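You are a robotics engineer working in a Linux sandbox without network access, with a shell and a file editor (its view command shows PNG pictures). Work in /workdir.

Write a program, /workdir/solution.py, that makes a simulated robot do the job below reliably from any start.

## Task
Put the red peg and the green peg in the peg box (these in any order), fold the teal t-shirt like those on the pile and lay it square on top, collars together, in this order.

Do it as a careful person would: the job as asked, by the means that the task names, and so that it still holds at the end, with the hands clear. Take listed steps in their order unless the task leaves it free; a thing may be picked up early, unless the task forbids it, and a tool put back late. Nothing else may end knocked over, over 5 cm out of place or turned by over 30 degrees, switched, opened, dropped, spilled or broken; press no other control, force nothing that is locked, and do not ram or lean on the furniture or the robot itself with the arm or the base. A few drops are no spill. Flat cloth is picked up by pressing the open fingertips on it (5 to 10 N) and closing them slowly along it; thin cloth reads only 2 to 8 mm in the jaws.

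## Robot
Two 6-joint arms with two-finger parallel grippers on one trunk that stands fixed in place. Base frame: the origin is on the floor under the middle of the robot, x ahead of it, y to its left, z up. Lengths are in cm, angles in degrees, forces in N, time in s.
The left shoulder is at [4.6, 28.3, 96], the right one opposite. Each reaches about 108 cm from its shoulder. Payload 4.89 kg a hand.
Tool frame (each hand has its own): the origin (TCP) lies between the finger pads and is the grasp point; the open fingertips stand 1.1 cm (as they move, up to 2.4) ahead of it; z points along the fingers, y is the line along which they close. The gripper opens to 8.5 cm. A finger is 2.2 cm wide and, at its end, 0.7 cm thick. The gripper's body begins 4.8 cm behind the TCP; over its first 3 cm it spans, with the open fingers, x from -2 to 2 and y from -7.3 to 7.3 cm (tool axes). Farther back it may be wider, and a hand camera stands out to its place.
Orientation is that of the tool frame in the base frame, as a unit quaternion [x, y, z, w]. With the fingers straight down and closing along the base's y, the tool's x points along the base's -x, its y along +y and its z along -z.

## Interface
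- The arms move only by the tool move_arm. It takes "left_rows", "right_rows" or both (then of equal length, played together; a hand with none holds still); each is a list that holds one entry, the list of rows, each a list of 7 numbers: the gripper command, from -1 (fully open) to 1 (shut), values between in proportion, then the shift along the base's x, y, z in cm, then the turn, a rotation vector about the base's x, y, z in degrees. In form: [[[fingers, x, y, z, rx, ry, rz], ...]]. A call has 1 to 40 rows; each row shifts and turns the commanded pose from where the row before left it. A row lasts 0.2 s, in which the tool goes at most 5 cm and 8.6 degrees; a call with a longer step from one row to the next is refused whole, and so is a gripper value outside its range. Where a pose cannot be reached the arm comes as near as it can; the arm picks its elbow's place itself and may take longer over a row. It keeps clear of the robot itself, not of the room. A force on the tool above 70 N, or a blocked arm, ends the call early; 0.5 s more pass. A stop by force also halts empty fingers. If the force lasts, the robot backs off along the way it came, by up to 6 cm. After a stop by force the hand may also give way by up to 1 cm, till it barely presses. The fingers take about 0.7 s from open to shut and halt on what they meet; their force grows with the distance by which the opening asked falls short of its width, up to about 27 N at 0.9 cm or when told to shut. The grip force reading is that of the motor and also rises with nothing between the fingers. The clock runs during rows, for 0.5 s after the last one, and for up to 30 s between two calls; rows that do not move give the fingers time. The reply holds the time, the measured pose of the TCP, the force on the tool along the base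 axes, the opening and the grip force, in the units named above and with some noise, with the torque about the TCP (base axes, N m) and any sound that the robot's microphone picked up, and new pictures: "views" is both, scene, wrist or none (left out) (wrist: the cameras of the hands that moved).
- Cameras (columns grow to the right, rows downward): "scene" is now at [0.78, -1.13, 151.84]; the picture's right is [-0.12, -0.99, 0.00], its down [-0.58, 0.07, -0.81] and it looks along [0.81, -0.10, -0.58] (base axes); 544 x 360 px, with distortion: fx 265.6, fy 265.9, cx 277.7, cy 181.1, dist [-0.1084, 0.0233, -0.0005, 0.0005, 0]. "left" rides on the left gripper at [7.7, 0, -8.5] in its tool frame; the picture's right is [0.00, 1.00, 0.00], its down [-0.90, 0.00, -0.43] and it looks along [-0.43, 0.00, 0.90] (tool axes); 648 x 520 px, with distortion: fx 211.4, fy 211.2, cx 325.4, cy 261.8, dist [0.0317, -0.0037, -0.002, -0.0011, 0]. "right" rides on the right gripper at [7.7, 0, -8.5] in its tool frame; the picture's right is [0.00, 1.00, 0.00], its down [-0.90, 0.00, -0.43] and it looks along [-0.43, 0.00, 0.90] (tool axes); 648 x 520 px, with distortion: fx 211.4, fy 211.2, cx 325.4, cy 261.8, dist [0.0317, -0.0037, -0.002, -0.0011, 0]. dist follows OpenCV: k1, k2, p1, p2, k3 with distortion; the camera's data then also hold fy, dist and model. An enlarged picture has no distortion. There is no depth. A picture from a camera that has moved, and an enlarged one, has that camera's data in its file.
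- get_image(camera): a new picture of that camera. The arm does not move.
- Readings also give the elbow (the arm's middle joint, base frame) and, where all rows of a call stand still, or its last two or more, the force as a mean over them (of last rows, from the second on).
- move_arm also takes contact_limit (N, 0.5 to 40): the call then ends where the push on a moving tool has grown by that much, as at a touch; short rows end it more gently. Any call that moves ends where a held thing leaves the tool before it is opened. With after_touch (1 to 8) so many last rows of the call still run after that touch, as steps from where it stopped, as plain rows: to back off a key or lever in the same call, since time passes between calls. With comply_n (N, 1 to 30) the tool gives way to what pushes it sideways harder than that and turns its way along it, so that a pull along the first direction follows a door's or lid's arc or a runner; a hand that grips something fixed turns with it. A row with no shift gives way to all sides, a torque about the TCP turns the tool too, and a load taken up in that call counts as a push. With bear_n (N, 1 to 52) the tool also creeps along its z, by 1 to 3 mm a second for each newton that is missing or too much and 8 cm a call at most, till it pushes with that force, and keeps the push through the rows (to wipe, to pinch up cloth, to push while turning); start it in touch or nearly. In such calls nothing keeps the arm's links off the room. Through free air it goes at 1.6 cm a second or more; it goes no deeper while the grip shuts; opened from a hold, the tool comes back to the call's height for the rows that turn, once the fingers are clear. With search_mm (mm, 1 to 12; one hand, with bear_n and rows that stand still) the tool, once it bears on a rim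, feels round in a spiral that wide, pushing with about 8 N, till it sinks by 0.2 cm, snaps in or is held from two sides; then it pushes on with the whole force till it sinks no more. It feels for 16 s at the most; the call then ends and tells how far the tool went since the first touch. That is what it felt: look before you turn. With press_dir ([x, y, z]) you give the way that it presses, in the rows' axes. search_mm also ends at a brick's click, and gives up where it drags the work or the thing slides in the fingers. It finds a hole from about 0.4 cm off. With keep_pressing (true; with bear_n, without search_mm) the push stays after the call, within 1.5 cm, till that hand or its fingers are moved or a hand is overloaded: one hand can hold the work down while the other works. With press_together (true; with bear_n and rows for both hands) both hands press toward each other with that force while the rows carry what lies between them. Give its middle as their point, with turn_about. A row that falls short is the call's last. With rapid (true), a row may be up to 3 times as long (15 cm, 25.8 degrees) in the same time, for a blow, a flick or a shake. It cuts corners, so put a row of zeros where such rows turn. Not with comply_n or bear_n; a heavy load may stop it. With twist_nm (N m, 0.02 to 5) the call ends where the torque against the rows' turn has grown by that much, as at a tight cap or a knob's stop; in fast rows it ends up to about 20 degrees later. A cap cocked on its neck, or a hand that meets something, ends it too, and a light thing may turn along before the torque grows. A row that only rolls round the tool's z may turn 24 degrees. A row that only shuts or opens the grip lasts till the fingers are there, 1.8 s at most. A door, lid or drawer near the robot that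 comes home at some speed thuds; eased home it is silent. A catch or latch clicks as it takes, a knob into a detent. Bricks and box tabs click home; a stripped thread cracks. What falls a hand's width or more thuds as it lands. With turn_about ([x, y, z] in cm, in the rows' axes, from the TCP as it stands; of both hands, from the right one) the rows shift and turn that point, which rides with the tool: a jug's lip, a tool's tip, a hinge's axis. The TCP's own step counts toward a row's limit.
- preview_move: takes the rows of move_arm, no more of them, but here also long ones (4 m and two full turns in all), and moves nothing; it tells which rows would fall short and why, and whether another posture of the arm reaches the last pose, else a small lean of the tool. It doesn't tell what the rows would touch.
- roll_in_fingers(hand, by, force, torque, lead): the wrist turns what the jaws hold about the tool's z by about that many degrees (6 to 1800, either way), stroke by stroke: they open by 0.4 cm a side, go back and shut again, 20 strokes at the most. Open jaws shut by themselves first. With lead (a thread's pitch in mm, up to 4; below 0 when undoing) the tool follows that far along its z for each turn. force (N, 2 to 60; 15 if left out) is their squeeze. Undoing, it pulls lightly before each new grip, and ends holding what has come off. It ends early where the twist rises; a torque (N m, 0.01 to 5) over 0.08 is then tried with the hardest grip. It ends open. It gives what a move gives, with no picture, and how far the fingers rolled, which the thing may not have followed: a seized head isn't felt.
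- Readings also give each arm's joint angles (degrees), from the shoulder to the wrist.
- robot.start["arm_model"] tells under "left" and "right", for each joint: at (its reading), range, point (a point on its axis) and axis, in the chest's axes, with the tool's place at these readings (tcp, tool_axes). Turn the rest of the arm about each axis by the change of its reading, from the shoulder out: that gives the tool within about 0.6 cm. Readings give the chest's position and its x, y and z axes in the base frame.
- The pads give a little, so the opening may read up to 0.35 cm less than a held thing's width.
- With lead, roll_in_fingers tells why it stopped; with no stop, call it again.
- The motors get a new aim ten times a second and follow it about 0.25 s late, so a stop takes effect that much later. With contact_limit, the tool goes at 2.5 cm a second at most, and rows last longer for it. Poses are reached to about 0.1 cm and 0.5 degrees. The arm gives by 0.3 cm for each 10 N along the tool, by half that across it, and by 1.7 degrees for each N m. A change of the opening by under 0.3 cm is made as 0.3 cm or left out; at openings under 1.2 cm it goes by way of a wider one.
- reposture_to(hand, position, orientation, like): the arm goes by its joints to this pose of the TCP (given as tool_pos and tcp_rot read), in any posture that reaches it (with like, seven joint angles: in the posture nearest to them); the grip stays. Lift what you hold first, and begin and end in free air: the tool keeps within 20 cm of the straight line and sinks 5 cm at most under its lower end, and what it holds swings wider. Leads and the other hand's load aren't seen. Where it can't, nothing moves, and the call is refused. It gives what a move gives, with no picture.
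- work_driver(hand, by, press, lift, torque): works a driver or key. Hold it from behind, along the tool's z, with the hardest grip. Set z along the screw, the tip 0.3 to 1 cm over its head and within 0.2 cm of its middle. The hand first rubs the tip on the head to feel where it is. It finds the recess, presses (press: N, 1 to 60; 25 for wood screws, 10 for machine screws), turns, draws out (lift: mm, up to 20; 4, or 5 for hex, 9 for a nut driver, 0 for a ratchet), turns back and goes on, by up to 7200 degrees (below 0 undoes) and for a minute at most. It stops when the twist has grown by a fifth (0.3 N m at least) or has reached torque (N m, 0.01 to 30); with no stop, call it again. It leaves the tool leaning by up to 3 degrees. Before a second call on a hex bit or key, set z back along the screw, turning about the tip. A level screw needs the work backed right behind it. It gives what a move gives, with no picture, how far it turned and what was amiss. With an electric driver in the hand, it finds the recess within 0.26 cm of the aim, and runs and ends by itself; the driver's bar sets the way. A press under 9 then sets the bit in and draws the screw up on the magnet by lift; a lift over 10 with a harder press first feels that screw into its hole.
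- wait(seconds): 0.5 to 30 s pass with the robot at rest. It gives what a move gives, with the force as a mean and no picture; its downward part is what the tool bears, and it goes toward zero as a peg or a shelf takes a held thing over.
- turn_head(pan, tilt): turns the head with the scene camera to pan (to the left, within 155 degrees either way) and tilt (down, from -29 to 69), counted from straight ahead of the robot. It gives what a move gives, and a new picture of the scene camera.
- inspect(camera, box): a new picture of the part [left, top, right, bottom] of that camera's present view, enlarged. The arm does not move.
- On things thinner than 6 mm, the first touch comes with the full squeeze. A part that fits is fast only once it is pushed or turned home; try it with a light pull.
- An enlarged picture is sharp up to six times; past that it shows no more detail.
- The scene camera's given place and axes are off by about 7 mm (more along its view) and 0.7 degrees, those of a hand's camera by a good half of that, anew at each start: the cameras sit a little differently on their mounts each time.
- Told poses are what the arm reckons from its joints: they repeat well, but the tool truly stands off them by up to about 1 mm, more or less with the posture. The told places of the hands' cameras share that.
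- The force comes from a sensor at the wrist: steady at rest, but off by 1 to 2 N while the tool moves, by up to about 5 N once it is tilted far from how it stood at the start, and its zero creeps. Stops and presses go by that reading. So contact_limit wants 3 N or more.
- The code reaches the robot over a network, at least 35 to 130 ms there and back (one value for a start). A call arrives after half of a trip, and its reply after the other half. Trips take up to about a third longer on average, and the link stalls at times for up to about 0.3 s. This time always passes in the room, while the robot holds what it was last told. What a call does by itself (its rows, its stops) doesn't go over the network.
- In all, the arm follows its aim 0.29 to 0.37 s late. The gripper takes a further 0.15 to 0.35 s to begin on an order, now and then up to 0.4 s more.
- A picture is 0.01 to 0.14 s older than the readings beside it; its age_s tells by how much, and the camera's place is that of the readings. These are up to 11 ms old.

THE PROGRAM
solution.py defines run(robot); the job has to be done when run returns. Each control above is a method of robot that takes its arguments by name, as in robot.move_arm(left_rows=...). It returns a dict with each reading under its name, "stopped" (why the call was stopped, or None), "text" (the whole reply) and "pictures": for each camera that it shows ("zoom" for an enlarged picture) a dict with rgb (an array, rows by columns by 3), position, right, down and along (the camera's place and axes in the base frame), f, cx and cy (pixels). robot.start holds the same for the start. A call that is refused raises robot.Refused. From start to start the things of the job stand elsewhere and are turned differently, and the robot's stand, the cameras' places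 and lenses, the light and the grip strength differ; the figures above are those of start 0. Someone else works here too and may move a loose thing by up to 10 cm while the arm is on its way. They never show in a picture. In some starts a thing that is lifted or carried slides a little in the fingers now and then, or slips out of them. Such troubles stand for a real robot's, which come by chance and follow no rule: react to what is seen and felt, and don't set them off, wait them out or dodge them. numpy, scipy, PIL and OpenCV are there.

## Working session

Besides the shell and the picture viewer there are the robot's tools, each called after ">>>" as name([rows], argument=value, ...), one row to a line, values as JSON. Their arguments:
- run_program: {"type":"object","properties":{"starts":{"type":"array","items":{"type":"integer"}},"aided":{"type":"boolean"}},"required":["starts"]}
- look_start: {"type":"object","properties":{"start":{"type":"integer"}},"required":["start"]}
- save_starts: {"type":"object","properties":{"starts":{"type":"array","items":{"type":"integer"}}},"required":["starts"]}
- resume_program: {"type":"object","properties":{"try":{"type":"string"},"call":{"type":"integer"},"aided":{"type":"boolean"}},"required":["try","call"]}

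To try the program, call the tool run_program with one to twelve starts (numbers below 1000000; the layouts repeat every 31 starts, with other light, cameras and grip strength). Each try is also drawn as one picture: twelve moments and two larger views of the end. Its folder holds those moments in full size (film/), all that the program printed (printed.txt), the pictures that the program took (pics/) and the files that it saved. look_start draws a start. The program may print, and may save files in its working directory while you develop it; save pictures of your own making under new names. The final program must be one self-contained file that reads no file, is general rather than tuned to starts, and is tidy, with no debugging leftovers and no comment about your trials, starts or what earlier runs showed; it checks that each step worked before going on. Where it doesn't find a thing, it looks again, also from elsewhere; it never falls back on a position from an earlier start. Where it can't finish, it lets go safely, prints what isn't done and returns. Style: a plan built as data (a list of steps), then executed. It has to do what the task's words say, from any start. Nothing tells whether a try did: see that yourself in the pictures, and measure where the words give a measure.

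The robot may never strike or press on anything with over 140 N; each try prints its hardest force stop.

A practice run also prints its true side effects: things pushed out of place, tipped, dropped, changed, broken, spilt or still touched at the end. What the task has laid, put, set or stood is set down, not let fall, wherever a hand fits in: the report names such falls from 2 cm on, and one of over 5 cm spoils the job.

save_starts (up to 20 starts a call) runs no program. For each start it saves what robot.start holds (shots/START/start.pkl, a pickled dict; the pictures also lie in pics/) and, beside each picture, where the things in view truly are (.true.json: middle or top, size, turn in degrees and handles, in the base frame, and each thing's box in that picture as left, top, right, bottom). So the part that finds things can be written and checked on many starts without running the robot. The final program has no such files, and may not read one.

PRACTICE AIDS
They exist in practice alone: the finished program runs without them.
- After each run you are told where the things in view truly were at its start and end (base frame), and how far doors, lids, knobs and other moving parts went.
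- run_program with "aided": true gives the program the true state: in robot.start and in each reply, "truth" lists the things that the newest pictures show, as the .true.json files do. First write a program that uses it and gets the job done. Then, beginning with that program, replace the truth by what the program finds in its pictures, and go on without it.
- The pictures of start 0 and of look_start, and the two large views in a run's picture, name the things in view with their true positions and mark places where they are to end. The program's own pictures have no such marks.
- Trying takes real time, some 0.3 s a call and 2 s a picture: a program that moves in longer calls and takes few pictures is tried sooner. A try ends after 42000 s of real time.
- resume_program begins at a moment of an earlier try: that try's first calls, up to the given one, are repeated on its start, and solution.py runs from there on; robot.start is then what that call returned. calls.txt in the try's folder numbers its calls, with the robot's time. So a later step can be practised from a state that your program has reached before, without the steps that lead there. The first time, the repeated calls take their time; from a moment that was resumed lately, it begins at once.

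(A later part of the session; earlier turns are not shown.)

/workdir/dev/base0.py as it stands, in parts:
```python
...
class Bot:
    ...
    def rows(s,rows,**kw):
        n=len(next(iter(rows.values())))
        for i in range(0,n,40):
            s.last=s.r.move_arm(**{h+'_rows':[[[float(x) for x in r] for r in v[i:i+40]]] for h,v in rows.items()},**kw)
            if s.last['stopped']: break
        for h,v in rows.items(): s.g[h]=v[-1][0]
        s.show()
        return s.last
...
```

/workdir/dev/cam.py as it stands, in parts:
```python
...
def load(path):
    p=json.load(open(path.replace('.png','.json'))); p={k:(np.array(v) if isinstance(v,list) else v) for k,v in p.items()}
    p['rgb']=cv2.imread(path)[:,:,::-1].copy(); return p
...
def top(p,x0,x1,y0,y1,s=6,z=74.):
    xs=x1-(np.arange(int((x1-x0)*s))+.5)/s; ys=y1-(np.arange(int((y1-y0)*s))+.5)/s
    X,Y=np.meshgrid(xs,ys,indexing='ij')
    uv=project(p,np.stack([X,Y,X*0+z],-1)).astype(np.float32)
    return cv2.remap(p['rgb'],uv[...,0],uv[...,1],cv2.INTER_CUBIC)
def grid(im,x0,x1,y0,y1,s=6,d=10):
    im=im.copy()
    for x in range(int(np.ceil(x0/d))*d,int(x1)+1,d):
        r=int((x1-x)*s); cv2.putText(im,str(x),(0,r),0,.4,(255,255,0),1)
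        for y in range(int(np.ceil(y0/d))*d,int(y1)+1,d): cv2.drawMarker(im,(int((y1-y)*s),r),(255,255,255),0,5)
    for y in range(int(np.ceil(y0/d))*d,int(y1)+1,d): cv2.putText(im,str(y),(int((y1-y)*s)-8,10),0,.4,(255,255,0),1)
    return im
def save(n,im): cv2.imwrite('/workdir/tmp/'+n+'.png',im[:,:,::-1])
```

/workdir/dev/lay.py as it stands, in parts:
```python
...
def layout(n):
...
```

```bash
cd /workdir/dev; cat lay.py; cat cam.py; cat sheet.py; cat lg.py; cat mock0.py; cat chain.py; cat opt.py
```

```text
import json,numpy as np
def layout(n):
    th={}
    for c in ['left','right','scene']:
        for t in json.load(open(f'/workdir/shots/{n}/pics/000_{c}.true.json'))['things']:
            if t['name']=='folded t-shirt' and t['centre'][2]<78.5: continue
            th[t['name']]=t
    if 'peg box' not in th and 'eid pegs' in th: t=th['eid pegs']; th['peg box']=dict(centre=t['top'],size=[11,13],yaw=t['yaw'])
    a={22:-45,29:45}.get(n%31,0); eu=np.array([np.cos(np.radians(a)),np.sin(np.radians(a))]); ev=np.array([-eu[1],eu[0]])
    o=np.array(th['teal t-shirt']['centre'][:2])-24.5*eu
    return th,o,eu,ev,a
def rect(c,sx,sy,yaw):
    a=np.radians(yaw); R=np.array([[np.cos(a),-np.sin(a)],[np.sin(a),np.cos(a)]])
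    return np.array(c[:2])+np.array([[-1,-1],[1,-1],[1,1],[-1,1]])*[sx/2,sy/2]@R.T
HALF=[(0,2),(6.2,0),(14.3,3.5),(26.5,10),(21.5,20),(17,17.5),(17,43.3)]
OUT=np.array(HALF+[(-s,t) for s,t in HALF[::-1][:-1]])
if __name__=='__main__':
    import cv2
    tiles=[]
    for n in range(31):
        th,o,eu,ev,a=layout(n); T=lambda P:np.stack([(np.array(P)[...,:2]-o)@eu,(np.array(P)[...,:2]-o)@ev],-1)
        s=2.2; px=lambda q:np.stack([(55-q[...,1])*s,(55-q[...,0])*s],-1).round().astype(np.int32)
        im=np.full((150,250,3),255,np.uint8); im[:int(55*s)]=(190,215,235)
        for k,col in (('peg box',(255,0,0)),('folded t-shirt',(120,120,120))):
            if k in th: t=th[k]; cv2.fillPoly(im,[px(T(rect(t['centre'],*t['size'][:2],t['yaw'])))],col)
        for k,col in (('red peg',(0,0,255)),('green peg',(0,160,0))):
            if k in th: t=th[k]; cv2.fillPoly(im,[px(T(rect(t['centre'],*t['size'][:2],t['yaw'])))],col)
        for y,col in ((42,(0,0,200)),(-42,(0,130,0))):
            c=px(T([6,y])); cv2.circle(im,tuple(int(x) for x in c),int(104*s),col,1)
        b=T(th['peg box']['centre']) if 'peg box' in th else [25,32]; p=T(th['folded t-shirt']['centre']) if 'folded t-shirt' in th else [25,-39]
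        vc=(b[1]-7+p[1]+12)/2
        cv2.polylines(im,[px(np.stack([43.3-OUT[:,1],vc+OUT[:,0]],-1))],True,(150,150,0),1)
        cv2.polylines(im,[px(np.stack([OUT[:,1],vc+OUT[:,0]],-1))],True,(200,0,200),1)
        cv2.putText(im,f'{n} x0={o[0]:.0f} y={o[1]:.0f}',(2,145),0,.45,(0,0,0),1); im[:,-1]=0; im[-1]=0; tiles.append(im)
    tiles+=[tiles[0]*0]*5
    cv2.imwrite('/workdir/tmp/a.png',np.vstack([np.hstack(tiles[i:i+6]) for i in range(0,36,6)]))
import numpy as np, cv2, json, pickle
def load(path):
    p=json.load(open(path.replace('.png','.json'))); p={k:(np.array(v) if isinstance(v,list) else v) for k,v in p.items()}
    p['rgb']=cv2.imread(path)[:,:,::-1].copy(); return p
def project(p,P):
    d=np.asarray(P,float)-p['position']; z=d@p['along']; zz=np.maximum(z,1e-3); x=d@p['right']/zz; y=d@p['down']/zz
    r2=x*x+y*y
    if p.get('dist') is not None:
        k1,k2,p1,p2,k3=p['dist']; g=1+k1*r2+k2*r2**2+k3*r2**3
        x,y=x*g+2*p1*x*y+p2*(r2+2*x*x), y*g+p1*(r2+2*y*y)+2*p2*x*y
    u=p['f']*x+p['cx']; v=p.get('fy',p['f'])*y+p['cy']
    bad=(z<=0)|(r2>4.5)
    return np.stack([np.where(bad,-1e4,u),np.where(bad,-1e4,v)],-1)
def top(p,x0,x1,y0,y1,s=6,z=74.):
    xs=x1-(np.arange(int((x1-x0)*s))+.5)/s; ys=y1-(np.arange(int((y1-y0)*s))+.5)/s
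    X,Y=np.meshgrid(xs,ys,indexing='ij')
    uv=project(p,np.stack([X,Y,X*0+z],-1)).astype(np.float32)
    return cv2.remap(p['rgb'],uv[...,0],uv[...,1],cv2.INTER_CUBIC)
def grid(im,x0,x1,y0,y1,s=6,d=10):
    im=im.copy()
    for x in range(int(np.ceil(x0/d))*d,int(x1)+1,d):
        r=int((x1-x)*s); cv2.putText(im,str(x),(0,r),0,.4,(255,255,0),1)
        for y in range(int(np.ceil(y0/d))*d,int(y1)+1,d): cv2.drawMarker(im,(int((y1-y)*s),r),(255,255,255),0,5)
    for y in range(int(np.ceil(y0/d))*d,int(y1)+1,d): cv2.putText(im,str(y),(int((y1-y)*s)-8,10),0,.4,(255,255,0),1)
    return im
def save(n,im): cv2.imwrite('/workdir/tmp/'+n+'.png',im[:,:,::-1])
import sys
from cam import *
# usage: sheet.py run starts names [w]
run=sys.argv[1]; starts=sys.argv[2].split(','); names=sys.argv[3].split(','); W=int(sys.argv[4]) if len(sys.argv)>4 else 300; H=int(W*.8); rows=[]
for s in starts:
    r=[]
    for n in names:
        try: im=cv2.resize(pickle.load(open(f'../runs/{run}_start{s}/{n}.pkl','rb'))['rgb'],(W,H),interpolation=cv2.INTER_AREA)
        except Exception: im=np.zeros((H,W,3),np.uint8)
        im=im.copy(); cv2.putText(im,s+' '+n,(2,12),0,.45,(255,255,0),1); r.append(im)
    rows.append(np.hstack(r))
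save('a',np.vstack(rows))
import sys,re
for d in sys.argv[1:]:
    print('==',d)
    for l in open(f'/workdir/runs/{d}/log.txt'):
        l=l.rstrip().replace(', ',',').replace('stopped in row','ST')
        if re.match(r'\d+ (park|look| n=|above)',l): continue
        print(l[:170])
import pickle,sys,os,numpy as np,json
from scipy.spatial.transform import Rotation as Rot
class M:
    Refused=Exception
    def __init__(s,n):
        s.start=pickle.load(open(f'/workdir/shots/{n}/start.pkl','rb')); s.st=dict(s.start); s.st['text']=''
        th={}
        for c in ['scene','left','right']:
            for t in json.load(open(f'/workdir/shots/{n}/pics/000_{c}.true.json'))['things']: th[t['name']+str(t.get('centre',[0,0,0])[2] if 'folded' in t['name'] else '')]=t
        s.start['truth']=s.st['truth']=list(th.values()); s.F=n in (4,35,66,97)
    def move_arm(s,rapid=False,**kw):
        for h in ('left','right'):
            if h+'_rows' in kw:
                rows=kw[h+'_rows'][0]; assert 1<=len(rows)<=40
                for r in rows:
                    assert np.linalg.norm(r[1:4])<=(15 if rapid else 5) and np.linalg.norm(r[4:])<=(25.8 if rapid else 8.6),r
                    s.st[h+'_tool_pos']=list(np.round(np.array(s.st[h+'_tool_pos'])+r[1:4],2).tolist()); s.st[h+'_tcp_rot']=(Rot.from_rotvec(r[4:],degrees=True)*Rot.from_quat(s.st[h+'_tcp_rot'])).as_quat()
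        s.st['clock']+=len(rows)*.2+.6
        return dict(s.st)
    def __getattr__(s,n):
        def f(**kw):
            name=sys._getframe(1).f_locals.get('name','')
            r=dict(s.st); oc=np.array([[0,-2,-61],[4,2,-40],[-3,3,-57],[0,0,0]])+max(s.st['left_tool_pos'],s.st['right_tool_pos'],key=lambda p:p[2]); nk=[70,0,74]
            if name.startswith('dlaid'): oc=np.array([[68,0,74],[87,20,74],[61,10,74],[87,-29,74]]) if s.F else np.array([[80,0,74],[61,-30,74],[88,-23,74],[61,20,74]]); nk=[66,-17,74] if s.F else [83,4,74]
            if name.startswith(('flat','side','packet')):
                oc=np.array([[58.5,11.5,74],[58.5,-22.5,74],[91,20.7,74],[91,-31.7,74]]); nk=[100,-5.5,74]
                if not s.F: oc[:,0]=160-oc[:,0]; nk[0]=60
            r['truth']=[dict(name='teal t-shirt',own_corners=oc.tolist(),neck=nk,top_z=75)]
            r['pictures']={'x':pickle.load(open('/workdir/runs/008_start66/end.pkl','rb'))}; return r
        return f
os.chdir('/workdir/tmp')
for n in sys.argv[1:]:
    g={'__name__':'sol'}; exec(open('/workdir/solution.py').read(),g); m=M(int(n)); g['run'](m); os.system('grep -E "TIGHT|OFF|fit|shoulders" log.txt'); print(m.st['clock'])
import numpy as np
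def sim(rows,L=41,drag=0.0,tau=0.1,mu=0.8,N=14,extra=1.0):
    # rows: (B,T,2) absolute waypoints, one per 0.2 s; z above table
    rows=np.asarray(rows,float); B,T,_=rows.shape; dt=0.004; l=L/N
    X=rows[:,:1].copy()+np.stack([np.zeros(N+1),-l*np.arange(N+1)],-1)[None]; V=X*0
    f1=rows[:,0].copy(); f2=f1.copy(); w=np.ones(N+1); w[0]=0; land=np.full(B,np.nan); far=X[:,-1,0].copy()
    for k in range(int((T*0.2+extra)/dt)):
        t=min(k*dt/0.2,T-1-1e-6); i=int(t); c=rows[:,i]+(rows[:,i+1]-rows[:,i])*(t-i)
        f1+=(c-f1)*dt/tau; f2+=(f1-f2)*dt/tau
        tg=np.gradient(X,axis=1); tg/=np.linalg.norm(tg,axis=2,keepdims=True)+1e-9; n=np.stack([-tg[...,1],tg[...,0]],-1)
        vn=(V*n).sum(-1,keepdims=True); V=V-dt*drag*np.abs(vn)*vn*n-dt*0.3*V; V[...,1]-=981*dt
        P=X+V*dt; P[:,0]=f2
        for it in range(12):
            for o in (0,1):
                a=np.arange(o,N,2); d=P[:,a+1]-P[:,a]; q=np.linalg.norm(d,axis=2,keepdims=True); e=d*(1-l/q)/(w[a]+w[a+1])[None,:,None]
                P[:,a]+=e*w[a][None,:,None]; P[:,a+1]-=e*w[a+1][None,:,None]
            if it==0: pen=np.zeros(P.shape[:2])
            p=np.maximum(-P[...,1],0)*(P[...,0]>0); p[:,0]=0; P[...,1]+=p
            dx=P[...,0]-X[...,0]; P[...,0]-=np.clip(dx,-mu*p,mu*p)
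        V=(P-X)/dt; X=P
        m=np.isnan(land)&(X[:,-1,1]<0.05)&(X[:,-1,0]>0); land[m]=X[m,-1,0]
    return X,land
if __name__=='__main__':
    np.set_printoptions(precision=0,suppress=True,linewidth=200)
    def mk(keys):
        r=[np.array(keys[0],float)]
        for *p,n in keys[1:]:
            a=r[-1]; r+=[a+(np.array(p)-a)*(i+1)/n for i in range(n)]
        return np.array(r+[r[-1]]*(16-len(r)))
    S={'v5':[(-10,46),(-17,50,2),(23,40,3),(31,24,2),(23,10,3),(5,2,4)],
       'A':[(-12,46),(28,46,3),(28,32,1),(24,18,1),(16,8,1)],
       'B':[(-12,46),(28,46,3),(22,33,1),(16,20,1),(10,8,1)],
       'C':[(-14,44),(14,44,2),(27,39,1),(27,25,1),(22,12,1),(16,6,1)],
       'D':[(-2,45),(26,45,2),(28,31,1),(24,17,1),(16,8,1)],
       'E':[(16,45),(-12,45,2),(30,45,3),(28,31,1),(24,17,1),(16,8,1)],
       'F':[(4,45),(-24,45,2),(18,45,3),(17,31,1),(14,17,1),(10,8,1)],
       'G':[(-24,45),(18,45,3),(17,31,1),(14,17,1),(10,8,1)],
       'H':[(16,45),(-12,45,2),(16,45,2),(28,38,1),(28,24,1),(22,11,1),(16,8,1)],
       'I':[(28,45),(-14,45,3),(28,45,3),(28,31,1),(24,17,1),(16,8,1)],}
    for drag in (0,0.02):
      for tau in (0.06,0.12):
        X,land=sim([mk(k) for k in S.values()],drag=drag,tau=tau)
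        print(drag,tau,{k:(int(np.nan_to_num(a)),int(x[-1,0]),int(x[:,0].max())) for k,x,a in zip(S,X,land)})
from chain import *
import sys
np.set_printoptions(precision=0,suppress=True,linewidth=200)
rng=np.random.default_rng(int(sys.argv[1])); T=11; L=41; clear=float(sys.argv[2])
def build(p):
    B=len(p); d=p[:,2:].reshape(B,T,2); d=d*np.minimum(1,14.5/np.linalg.norm(d,axis=2,keepdims=True))
    r=np.zeros((B,T+1,2)); r[:,0]=np.clip(p[:,:2],[-48,L+3],[-3,56])
    for i in range(T):
        z=np.clip(r[:,i,1]+d[:,i,1],clear if i<7 else 5,56); r[:,i+1,1]=z; r[:,i+1,0]=np.clip(r[:,i,0]+d[:,i,0],-48,-0.008*np.maximum(z-25,0)**2)
    return r
OFF=np.array([100.,0])
mu=np.r_[-10,45,np.array([[-8,2],[-14,0],[-14,0],[14,0],[14,0],[14,0],[3,10],[0,-14],[0,-14],[-2,-12],[-6,-6]]).ravel()].astype(float); sd=np.ones_like(mu)*4
for it in range(30):
    p=mu+sd*rng.normal(size=(128,len(mu))); p[0]=mu; r=build(p)+OFF; sc=[]
    for dg,tau in ((0.015,0.07),(0.028,0.11)):
        X,land=sim(r,drag=dg,tau=tau,extra=0.5,N=10); sc.append(X[:,-1,0]-100-0.5*np.maximum(X[:,0,1]-8,0)-3*X[:,-1,1]-0.1*np.maximum(100-np.nan_to_num(land),0))
    sc=0.3*sc[0]+0.7*sc[1]
    e=np.argsort(-sc)[:14]; mu=p[e].mean(0); sd=0.6*sd+0.4*(p[e].std(0)+0.5)
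r=build(mu[None]); print(r[0].T)
for dg in (0.01,0.02,0.03):
  for tau in (0.06,0.12):
    X,land=sim(r+OFF,drag=dg,tau=tau); print(dg,tau,land-100,X[0,-1]-OFF,round(X[0,:,0].max()-100))
```

```bash
cd /workdir/dev; cat > tab.py <<'E'
from lay import *
for n in range(31):
    th,o,eu,ev,a=layout(n)
    f=lambda k:('(%4.0f,%4.0f,%4.0f)'%(*th[k]['centre'][:2],(th[k]['yaw']+90+90)%180-90 if 'fold' in k else (th[k]['yaw']+90)%180-90) if k in th else ' '*16)
    print('%2d'%n,'edge(%3.0f,%4.0f)'%tuple(o),'box',f('peg box'),'pile',f('folded t-shirt'),'red',f('red peg'),'grn',f('green peg'))
E
python3 tab.py; python3 lay.py; python3 -c "
import json
print(json.dumps(json.load(open('/workdir/shots/0/pics/000_scene.true.json')))[:3000])"
```

```text
 0 edge( 67, -14) box (  92,  24, -69) pile                  red (  80,   1, -10) grn (  86, -34,  -9)
 1 edge( 67, -14) box (  91,  19, -90) pile                  red (  76,   9,  10) grn (  81, -34,  -3)
 2 edge( 57,  26) box (  88,  54,  75) pile                  red (  74,  55,   8) grn (  80,   4, -38)
 3 edge( 62,  21) box (  91,  54, -58) pile (  87, -16, -24) red (  77,  51,  30) grn (  82,   1, -13)
 4 edge( 57,  -4) box (  85,  28,  72) pile (  79, -44,   3) red (  74,  16,  45) grn (  72, -25, -42)
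 5 edge( 62,  -9) box (  82,  28,  61) pile (  94, -48,  23) red (  84,   8,   2) grn (  84, -25, -19)
 6 edge( 62,  -9) box (  87,  15,  86) pile                  red (  69,  11,  34) grn (  80, -24,  11)
 7 edge( 67, -14) box (  92,  26,  87) pile (  90, -54,  15) red (  88,  15,  21) grn (  79, -32,  16)
 8 edge( 57,   6) box (  82,  40, -83) pile (  78, -34,  23) red (  69,  31,   0) grn (  74,  -6, -31)
 9 edge( 67,  16) box (  87,  51, -85) pile                  red (  76,  34,  20) grn (  79,  -6,  -3)
10 edge( 62,  11) box (  93,  40, -71) pile                  red (  80,  37,  18) grn (  74,  -6, -46)
11 edge( 62, -29) box (  90,  -1, -83) pile                  red (  76,  -8,  -7) grn (  73, -45, -34)
12 edge( 62,  21) box (  93,  48, -74) pile                  red (  72,  49,  19) grn (  74,  -1,  -6)
13 edge( 62, -29) box (  87,  -2,  63) pile                  red (  73, -11,  23) grn (  84, -53,   2)
14 edge( 67, -14) box (  92,  14,  83) pile (  90, -55, -10) red (  77,  14,  28) grn (  84, -39, -38)
15 edge( 67, -14) box (  94,  16,  79) pile (  90, -55, -21) red (  80,   2,  -2) grn (  78, -23,  -8)
16 edge( 57,  16) box (  88,  55, -89) pile (  80, -24,  10) red (  80,  40,  28) grn (  66,   2,  15)
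17 edge( 57,  16) box (  82,  52,  54) pile (  81, -20, -13) red (  64,  28,  48) grn (  67,   2, -29)
18 edge( 62,   1) box (  90,  33, -85) pile (  91, -38,  -7) red (  84,  21,  -1) grn (  76, -19, -24)
19 edge( 62, -29) box (  85,  10, -52) pile                  red (  76,  -4,  23) grn (  79, -42,   3)
20 edge( 57,   6) box (  70,  42, -69) pile                  red (  65,  29,  29) grn (  66, -10, -36)
21 edge( 57,  16) box (  85,  40, -70) pile (  76, -23,   6) red (  66,  41, -18) grn (  71,  -5, -39)
22 edge( 66, -22) box ( 102,  -7,  12) pile (  60, -72, -24) red (  85, -14, -21) grn (  66, -35, -76)
23 edge( 62,   1) box (  89,  32, -89) pile                  red (  72,  24,  -2) grn (  82, -17, -47)
24 edge( 57,  26) box (  81,  63, -81) pile (  86, -12,  -4) red (  70,  38,  -5) grn (  80,  10, -26)
25 edge( 57,  26) box (  88,  62, -50) pile                  red (  78,  49, -26) grn (  65,   7, -43)
26 edge( 62,   1) box (  77,  39, -64) pile (  84, -38,  17) red (  69,  19,  17) grn (  79, -19,  24)
27 edge( 62,  11) box (  74,  49, -57) pile                  red (  69,  26,  18) grn (  72,  -6, -24)
28 edge( 62, -29) box (  74,   6,  63) pile (  85, -68,  10) red (  85,  -5, -11) grn (  77, -51,  -6)
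29 edge( 64,  16) box (  57,  62, -85) pile                  red (  64,  32,  19) grn (  89,   9,  66)
30 edge( 57,  16) box (  83,  55, -89) pile                  red (  73,  38,  47) grn (  71,   1,  20)
{"time_s": 0.0, "things": [{"name": "red peg", "centre": [80.5, 1.0, 74.8], "size": [7.2, 1.6, 1.6], "yaw": -10.0, "tilt": 0, "foot_top_z": [74.0, 75.6], "box": [249, 213, 254, 228]}, {"name": "eid pegs", "top": [92.2, 24.4, 74.4], "size": [10.4, 12.4], "yaw": -69.0}, {"name": "green peg", "centre": [86.1, -34.1, 74.8], "size": [7.2, 1.6, 1.6], "yaw": -9.0, "tilt": 0, "foot_top_z": [74.0, 75.6], "box": [329, 197, 335, 211]}, {"name": "teal t-shirt", "centre": [91.5, -13.8, 76.6], "corners": [[92.1, -27.2, 77.0], [102.9, -10.4, 74.3], [90.2, 1.0, 74.8], [79.1, -17.2, 74.6]], "top_z": 82.1, "own_corners": [[86.0, -16.1, 74.6], [88.5, -11.5, 74.2], [92.4, -17.2, 74.1], [91.3, 0.8, 74.7]], "lies_open": 0.2, "neck": [95.4, -10.0, 74.2], "box": [251, 179, 313, 219]}]}
```

View /workdir/tmp/a.png

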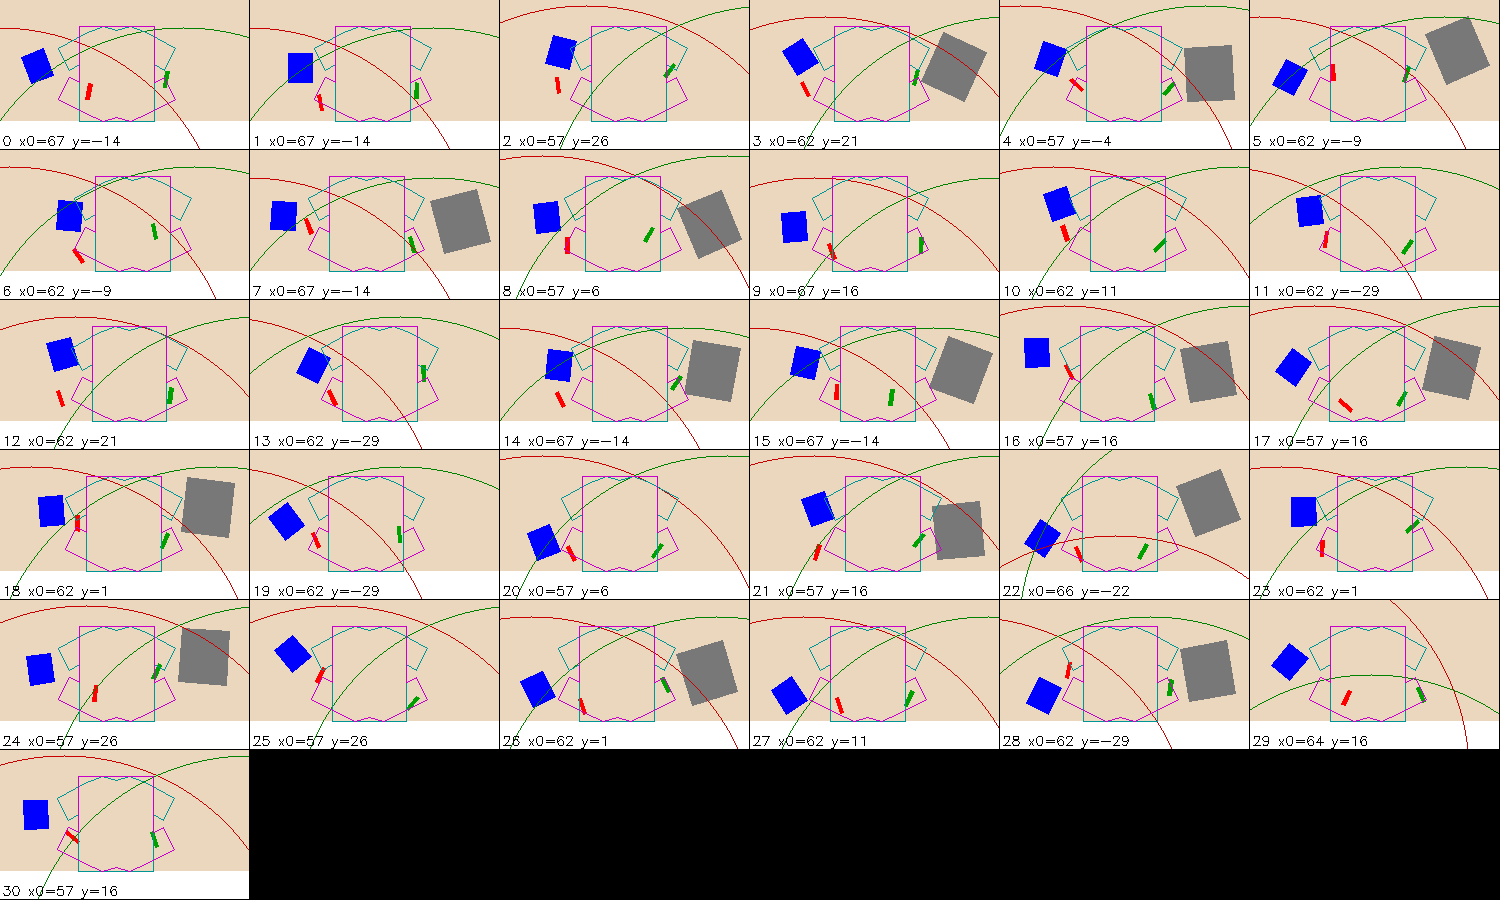

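```bash
cd /workdir/dev; cut -c1-150 ../runs/009_start128/log.txt | sed 's/, /,/g' | awk '{print}' | grep -v own | head -90; python3 sheet.py 009 128,159 dlaid,hang,flat,side_c,side_h,packet 260
```

```text
{'F': 0,'s': 13.5,'order': 'hc','bite': 1,'half': 'collar'}
2 empty n=7 t=3.2 real=13 | r [55.0,-50.0,107.4] F[0.0,0.2,0.5] o0.00 g19 
3 peg n=32 t=10.3 real=49 | l [86.0,30.5,88.6] F[-0.4,0.5,-0.1] o3.19 g0 
4 peg n=38 t=18.6 real=92 | l [84.6,26.6,88.8] F[-0.8,-0.1,-0.1] o3.19 g0 
5 park n=5 t=21.1 real=104 | l [53.0,36.5,112.2] F[-0.4,0.2,0.5] o4.00 g0 | r [53.0,-47.5,112.2] F[-0.3,0.1,0.5] o4.00 g0 
   heaps [[76.0,-6.1,74.6],[78.5,-1.5,74.2],[82.4,-7.2,74.1],[81.3,10.8,74.7]] [85.4,0.0,74.2] 82.1
7 look n=5 t=23.7 real=114 | l [66.7,-5.5,111.2] F[-0.6,-0.5,-0.2] o8.53 g0 
   heap [[76.0,-6.1,74.6],[78.5,-1.5,74.2],[82.4,-7.2,74.1],[81.3,10.8,74.7]] [85.4,0.0,74.2] 82.1
9  n=4 t=25.4 real=122 | l [52.9,36.5,112.2] F[-0.8,0.3,0.4] o4.00 g0 
10 above n=8 t=27.7 real=141 | l [81.2,9.8,77.6] F[-0.4,0.4,0.9] o3.41 g0 
11 pinch n=8 t=31.1 real=290 | l [81.2,9.8,76.7] F[0.8,-0.4,4.5] o0.25 g21 
12 lift n=16 t=35.9 real=452 | l [69.6,-2.6,142.9] F[-0.6,-1.3,-0.9] o0.25 g20 | r [50.7,-10.1,97.3] F[-1.1,-1.2,-2.4] o8.53 g0 
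   h0 [[69.1,-2.9,101.2],[73.0,-1.8,84.6],[70.3,-8.2,88.9],[71.0,-3.5,141.2]] [75.5,-9.4,113.9] 141.7
   h1 [[69.2,-3.0,101.1],[72.9,-1.1,84.6],[70.7,-7.9,88.9],[71.0,-3.5,141.2]] [75.5,-9.1,113.9] 141.7
15 pre n=3 t=37.3 real=490 | r [60.1,-12.7,95.2] F[-1.4,-1.3,-1.7] o8.53 g0 
   h2 [[69.2,-2.9,101.1],[72.4,-0.5,84.5],[71.6,-7.6,88.9],[71.0,-3.5,141.2]] [74.8,-9.3,113.8] 141.7
   h3 [[69.2,-2.8,101.1],[72.5,-0.4,84.5],[71.5,-7.5,88.9],[71.0,-3.5,141.2]] [74.8,-9.2,113.8] 141.7
18 grab n=10 t=51.0 real=856 | r [72.8,-0.2,86.8] F[-2.3,-1.7,-2.2] o0.37 g23 
19 spread n=14 t=54.5 real=972 | l [64.9,20.0,114.5] F[-0.5,-0.5,0.3] o0.25 g21 | r [65.0,-30.9,114.4] F[-0.2,0.8,-0.3] o0.37 g23 
20 ready n=7 t=56.7 real=1031 | l [80.9,20.1,108.5] F[-0.9,-1.1,-0.4] o0.25 g20 | r [81.0,-31.0,108.4] F[-0.7,-0.9,-1.7] o0.37 g24 
   ready30 [[82.0,-10.4,82.4],[81.8,-31.6,106.4],[86.6,-20.7,76.2],[82.0,19.9,106.3]] [85.9,6.6,82.3] 108.5
22 fling n=11 t=59.8 real=1121 | l [90.9,20.0,81.2] F[-1.1,-1.0,-1.3] o0.25 g21 | r [91.0,-31.0,81.1] F[-0.3,-0.6,-1.2] o0.37 g24 
   flung30 [[101.0,-10.0,74.3],[91.8,-31.7,79.2],[113.7,-18.5,74.9],[92.0,19.9,79.1]] [105.3,8.4,74.2] 81.5
24 back n=14 t=63.3 real=1218 | l [57.6,20.1,84.2] F[-1.2,-0.4,-0.2] o4.03 g0 | r [57.6,-31.0,84.1] F[0.0,0.0,-1.4] o4.09 g0 
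25 park n=5 t=65.1 real=1230 | l [52.9,36.5,112.3] F[-0.1,-0.1,0.1] o4.03 g0 | r [53.0,-47.4,112.2] F[-0.1,0.2,0.2] o4.09 g0 
   dlaids [[84.0,-9.0,74.2],[60.1,-31.3,74.9],[93.4,-19.5,74.8],[62.5,22.5,75.4]] [86.3,8.1,74.2] 77.2
27 look n=5 t=67.1 real=1238 | r [64.8,-5.4,111.1] F[-1.2,-0.7,-0.4] o8.53 g0 
   dlaid [[84.0,-9.0,74.2],[60.1,-31.3,74.9],[93.4,-19.5,74.8],[62.5,22.5,75.4]] [86.3,8.1,74.2] 77.2
29  n=4 t=68.7 real=1246 | r [53.0,-47.5,112.1] F[-0.2,-0.4,-0.5] o4.03 g0 
fit [87.6,8.5,74.0] 216 0.2 [-0.3,-0.7]
30 above n=10 t=71.7 real=1267 | l [75.6,16.6,77.6] F[-0.3,-0.3,0.9] o3.13 g0 | r [91.6,-5.2,77.5] F[0.1,0.2,-0.4] o3.25 g0 
31 shoulders n=8 t=75.8 real=1403 | l [75.6,16.6,76.6] F[0.3,0.2,3.5] o0.25 g16 | r [91.6,-5.2,76.7] F[-0.7,-0.4,4.2] o0.25 g24 
32 hang n=18 t=80.1 real=1512 | l [64.9,8.4,121.4] F[-1.2,-0.6,0.2] o0.25 g16 | r [65.0,-19.2,121.4] F[-0.3,0.8,-0.4] o0.25 g24 
   hang [[65.5,10.6,75.4],[61.4,-18.9,75.4],[70.6,-22.5,109.6],[62.2,13.8,109.2]] [67.8,-4.7,120.0] 121.6
34 ready n=8 t=82.4 real=1571 | l [83.9,8.3,117.1] F[-1.1,-2.7,-0.9] o0.25 g16 | r [84.0,-19.2,116.9] F[-0.8,-0.7,-1.4] o0.25 g24 
   ready38 [[83.4,10.2,74.2],[79.9,-19.2,74.6],[88.7,-23.7,105.0],[80.5,11.5,104.3]] [87.4,-4.8,116.5] 118.0
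36 fling n=12 t=86.7 real=1687 | l [95.8,8.4,81.4] F[0.3,-2.2,-0.1] o0.25 g17 | r [96.0,-19.2,81.2] F[-1.0,-0.4,-1.4] o0.25 g24 
   flung38 [[115.5,9.9,74.2],[110.2,-20.7,74.5],[92.9,-22.2,74.1],[91.2,10.4,74.1]] [98.1,-4.8,81.7] 83.3
38 back n=14 t=91.1 real=1770 | l [61.0,8.3,84.1] F[-1.1,-0.6,0.6] o4.03 g0 | r [61.3,-19.2,84.1] F[-0.1,-0.9,-0.9] o4.03 g0 
39 park n=5 t=92.8 real=1776 | l [52.9,36.6,112.2] F[-0.2,0.9,0.5] o4.03 g0 | r [53.1,-47.4,112.1] F[-0.6,-0.3,0.1] o4.03 g0 
   flats [[106.6,11.2,74.6],[103.6,-20.2,74.2],[74.3,-22.3,74.1],[74.2,11.1,74.1]] [61.3,-5.2,74.4] 76.6
41 look n=5 t=95.4 real=1783 | r [64.9,-5.5,111.0] F[-0.9,-0.4,-0.8] o8.53 g0 
   flat [[106.6,11.2,74.6],[103.6,-20.2,74.2],[74.3,-22.3,74.1],[74.2,11.1,74.1]] [61.3,-5.2,74.4] 76.6
43  n=4 t=96.9 real=1790 | r [53.0,-47.5,112.0] F[-0.1,0.6,0.1] o4.00 g0 
len 43.80559325017754
44 above n=9 t=99.5 real=1798 | l [96.7,11.6,77.8] F[-0.7,-0.4,0.5] o3.35 g0 
45 hem n=8 t=103.0 real=1858 | l [96.7,11.6,76.8] F[-1.1,-0.8,2.7] o0.25 g20 
46 over n=11 t=106.1 real=1916 | l [96.4,-0.8,86.7] F[-1.3,-0.1,-0.6] o3.53 g0 
47  n=5 t=108.0 real=1925 | l [60.9,30.6,96.2] F[-0.2,-0.3,0.8] o3.53 g0 
48 above n=9 t=110.7 real=1933 | r [97.6,-20.8,77.7] F[-0.1,-0.1,-0.1] o3.19 g0 
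49 hem n=8 t=114.0 real=1994 | r [97.6,-20.8,76.7] F[0.0,1.1,4.0] o0.31 g21 
50 over n=11 t=117.0 real=2061 | r [97.1,-8.4,86.5] F[-0.8,-0.1,-0.8] o3.53 g0 
51  n=5 t=119.7 real=2068 | r [61.2,-41.4,96.1] F[0.3,0.7,0.0] o3.53 g0 
52 park n=3 t=122.5 real=2074 | l [52.9,36.6,112.1] F[-0.3,-0.1,0.4] o4.03 g0 | r [53.1,-47.5,112.1] F[0.0,0.2,0.1] o4.00 g0 
   side_hs [[106.3,0.4,75.1],[100.2,-15.8,74.5],[75.7,-21.8,74.1],[75.7,9.6,74.1]] [61.5,-5.1,74.5] 77.1
54 look n=5 t=124.2 real=2078 | r [64.8,-5.4,111.0] F[-0.4,0.3,-0.8] o8.53 g0 
   side_h [[106.3,0.4,75.1],[100.2,-15.8,74.5],[75.7,-21.8,74.1],[75.7,9.6,74.1]] [61.5,-5.1,74.5] 77.1
56  n=4 t=125.7 real=2083 | r [52.9,-47.4,112.1] F[0.2,0.8,0.5] o4.03 g0 
sleeve left 16.1 12.9
57 above n=8 t=128.0 real=2093 | l [76.2,11.3,77.6] F[-1.4,-0.4,1.8] o3.60 g0 
58 side n=8 t=131.4 real=2179 | l [76.3,11.3,76.8] F[-0.6,0.3,7.8] o0.56 g16 
59 over n=11 t=134.2 real=2250 | l [76.4,-0.3,86.4] F[-0.5,0.3,0.3] o3.47 g0 
60  n=3 t=136.4 real=2269 | l [60.8,30.5,96.2] F[-1.0,0.4,0.5] o3.47 g0 
sleeve right 17.3 12.4
61 above n=8 t=138.6 real=2281 | r [76.9,-21.1,77.4] F[-0.3,0.8,0.4] o3.63 g0 
62 side n=8 t=142.2 real=2368 | r [77.0,-21.2,76.8] F[0.8,-1.2,8.0] o0.56 g18 
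63 over n=11 t=145.0 real=2442 | r [76.7,-9.5,86.3] F[-0.1,0.1,-0.4] o3.56 g0 
64  n=4 t=146.7 real=2460 | r [61.0,-41.4,96.1] F[0.3,0.4,-0.1] o3.56 g0 
65 park n=3 t=149.4 real=2467 | l [52.9,36.5,112.2] F[-0.9,0.6,0.5] o3.97 g0 | r [53.1,-47.4,112.1] F[0.5,0.0,-0.2] o4.03 g0 
   side_cs [[106.1,0.5,75.1],[100.3,-16.1,74.6],[75.2,-11.9,75.8],[75.8,2.2,75.3]] [61.8,-5.7,74.4] 79.1
67 look n=5 t=151.1 real=2471 | r [64.8,-5.4,111.0] F[-0.1,-0.3,-0.1] o8.53 g0 
   side_c [[106.1,0.5,75.1],[100.3,-16.1,74.6],[75.2,-11.9,75.8],[75.8,2.2,75.3]] [61.8,-5.7,74.4] 79.1
69  n=4 t=152.6 real=2476 | r [53.0,-47.4,112.0] F[-0.9,0.5,0.2] o4.03 g0 
70 above n=8 t=156.1 real=2513 | l [63.5,3.5,77.9] F[0.1,0.6,1.1] o3.69 g0 | r [64.1,-13.6,77.7] F[0.2,0.0,0.0] o3.56 g0 
71 half n=8 t=164.2 real=2731 | l [63.6,3.5,76.9] F[-1.8,0.3,4.4] o0.25 g12 | r [64.2,-13.7,76.8] F[0.4,0.0,4.7] o0.31 g23 
72 carry n=15 t=167.9 real=2807 | l [52.3,3.3,93.9] F[-0.2,0.6,0.3] o0.25 g12 | r [52.5,-14.2,93.8] F[0.4,1.0,-0.6] o0.31 g24 
   mid [[65.9,8.0,47.5],[69.1,-15.1,49.2],[52.1,-18.7,74.3],[50.7,7.2,75.2]] [51.5,-6.4,91.9] 93.5
75 park n=6 t=173.6 real=2893 | l [52.8,36.5,112.2] F[-0.3,0.3,1.2] o4.03 g0 | r [53.0,-47.4,112.1] F[-0.1,0.4,-0.3] o4.00 g0 
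   packets [[58.1,12.0,0.2],[60.9,-11.1,0.1],[64.3,-25.1,0.9],[58.5,15.0,1.3]] [61.6,-7.2,0.2] 6.8
77 look n=5 t=176.2 real=2899 | r [58.7,-5.5,111.0] F[-0.3,0.1,-0.5] o8.53 g0 
   packet [[58.1,12.0,0.2],[60.9,-11.1,0.1],[64.3,-25.1,0.9],[58.5,15.0,1.3]] [61.6,-7.2,0.2] 6.8
79  n=4 t=177.7 real=2904 | r [53.0,-47.4,112.0] F[-0.4,0.2,0.3] o4.03 g0 
80 prebite n=8 t=179.6 real=2908 | r [45.3,-5.5,83.4] F[-1.5,-2.2,-2.5] o5.95 g0 
   OFF {'right': np.float64(8.278497405231397)} ["right hand out of reach,approached as far as the arm can: row 6 (row 6: the arm would meet the robo
   prebite [[58.1,12.0,0.2],[60.9,-11.1,0.1],[64.3,-25.1,0.9],[58.5,15.0,1.3]] [61.6,-7.2,0.2] 6.8
82 bite n=9 t=181.4 real=2913 | r [45.6,-5.4,83.2] F[-1.6,-1.8,-3.1] o5.95 g0 
   OFF {'right': np.float64(10.993521224288937)} ["right hand out of reach,approached as far as the arm can: row 1 (row 1: the arm would meet the rob
83 up n=10 t=184.1 real=2919 | r [59.0,-5.4,113.3] F[-1.0,-0.7,-1.1] o0.00 g20 
   carry [[58.1,12.0,0.2],[60.9,-11.1,0.1],[64.3,-25.1,0.9],[58.5,15.0,1.3]] [61.6,-7.2,0.2] 6.8
85 pile n=15 t=187.8 real=2928 | r [90.6,-43.1,106.0] F[-1.0,-0.8,-1.5] o0.00 g19 
```

View /workdir/tmp/a.png

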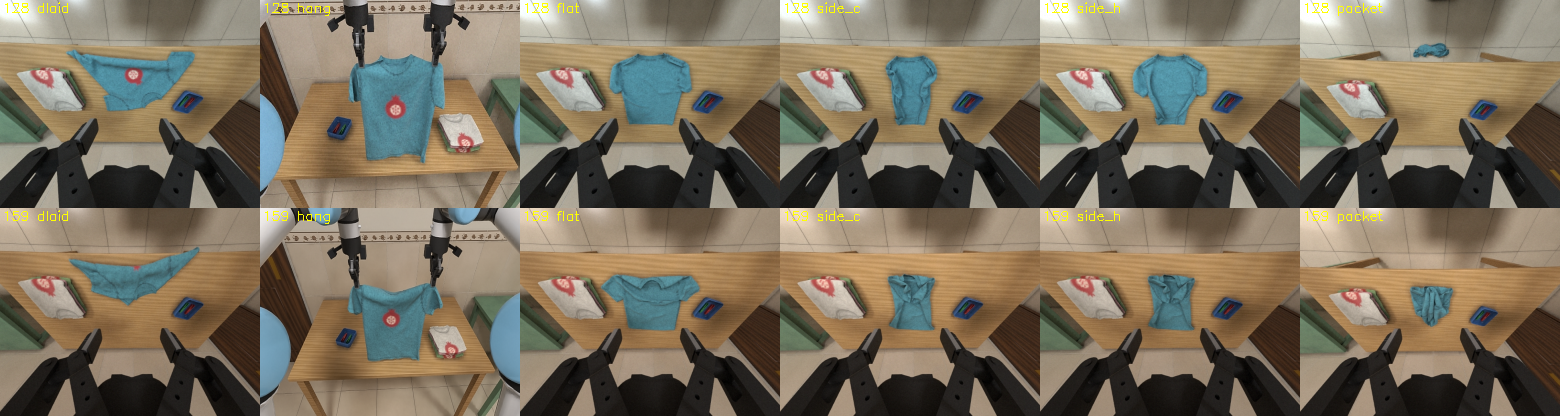

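```bash
cd /workdir/dev; cat > tv.py <<'E'
import sys
from cam import *
# usage: tv.py run starts names x0 x1 y0 y1 [s]
run=sys.argv[1]; starts=sys.argv[2].split(','); names=sys.argv[3].split(','); b=list(map(float,sys.argv[4:8])); s=int(sys.argv[8]) if len(sys.argv)>8 else 6; rows=[]
for st in starts:
    r=[]
    for n in names:
        try: im=grid(top(pickle.load(open(f'../runs/{run}_start{st}/{n}.pkl','rb')),*b,s=s,z=74.5),*b,s=s)
        except Exception as e: im=np.zeros((int((b[1]-b[0])*s),int((b[3]-b[2])*s),3),np.uint8)
        cv2.putText(im,st+' '+n,(25,24),0,.45,(0,0,0),1); r.append(im)
    rows.append(np.hstack(r))
save('a',np.vstack(rows))
E
python3 tv.py 009 128 flat,side_h,side_c 52 112 -34 24 8; cp ../tmp/a.png ../tmp/b.png; python3 sheet.py 009 128 flats,side_hs,side_cs 464;  python3 -c "
import cv2,numpy as np
a=cv2.imread('../tmp/a.png');b=cv2.imread('../tmp/b.png');cv2.imwrite('../tmp/a.png',np.vstack([b,a]))"
```

```text
(no output)
```

View /workdir/tmp/a.png

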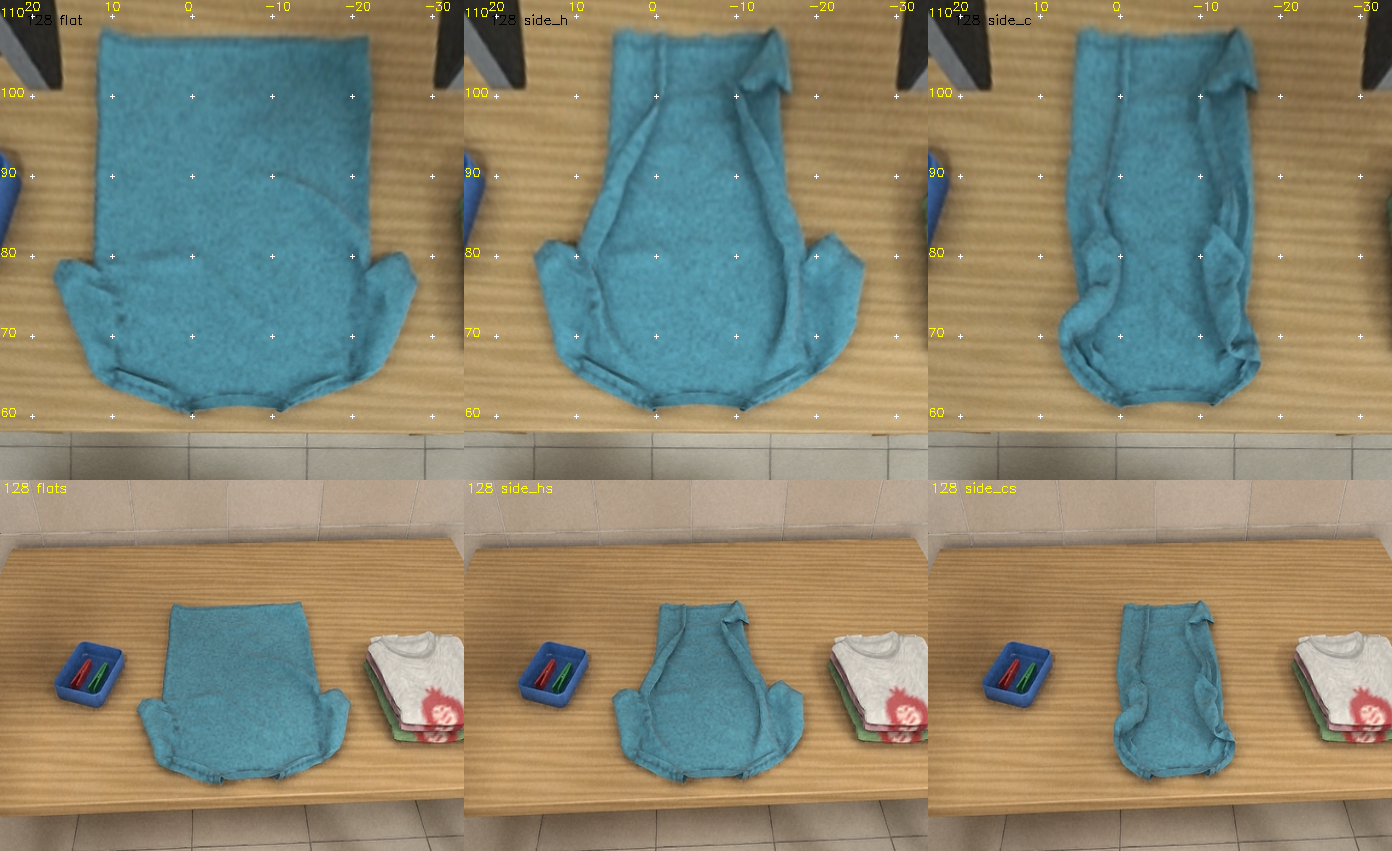

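```bash
cd /workdir/dev; python3 - <<'E'
from cam import *
T=[]
for n in range(31):
    im=cv2.resize(load(f'/workdir/shots/{n}/pics/000_scene.png')['rgb'],(272,180),interpolation=cv2.INTER_AREA); cv2.putText(im,str(n),(2,14),0,.5,(255,255,0),1); T.append(im)
T+=[T[0]*0]*5
save('a',np.vstack([np.hstack(T[i:i+6]) for i in range(0,36,6)]))
E
```

```text
(no output)
```

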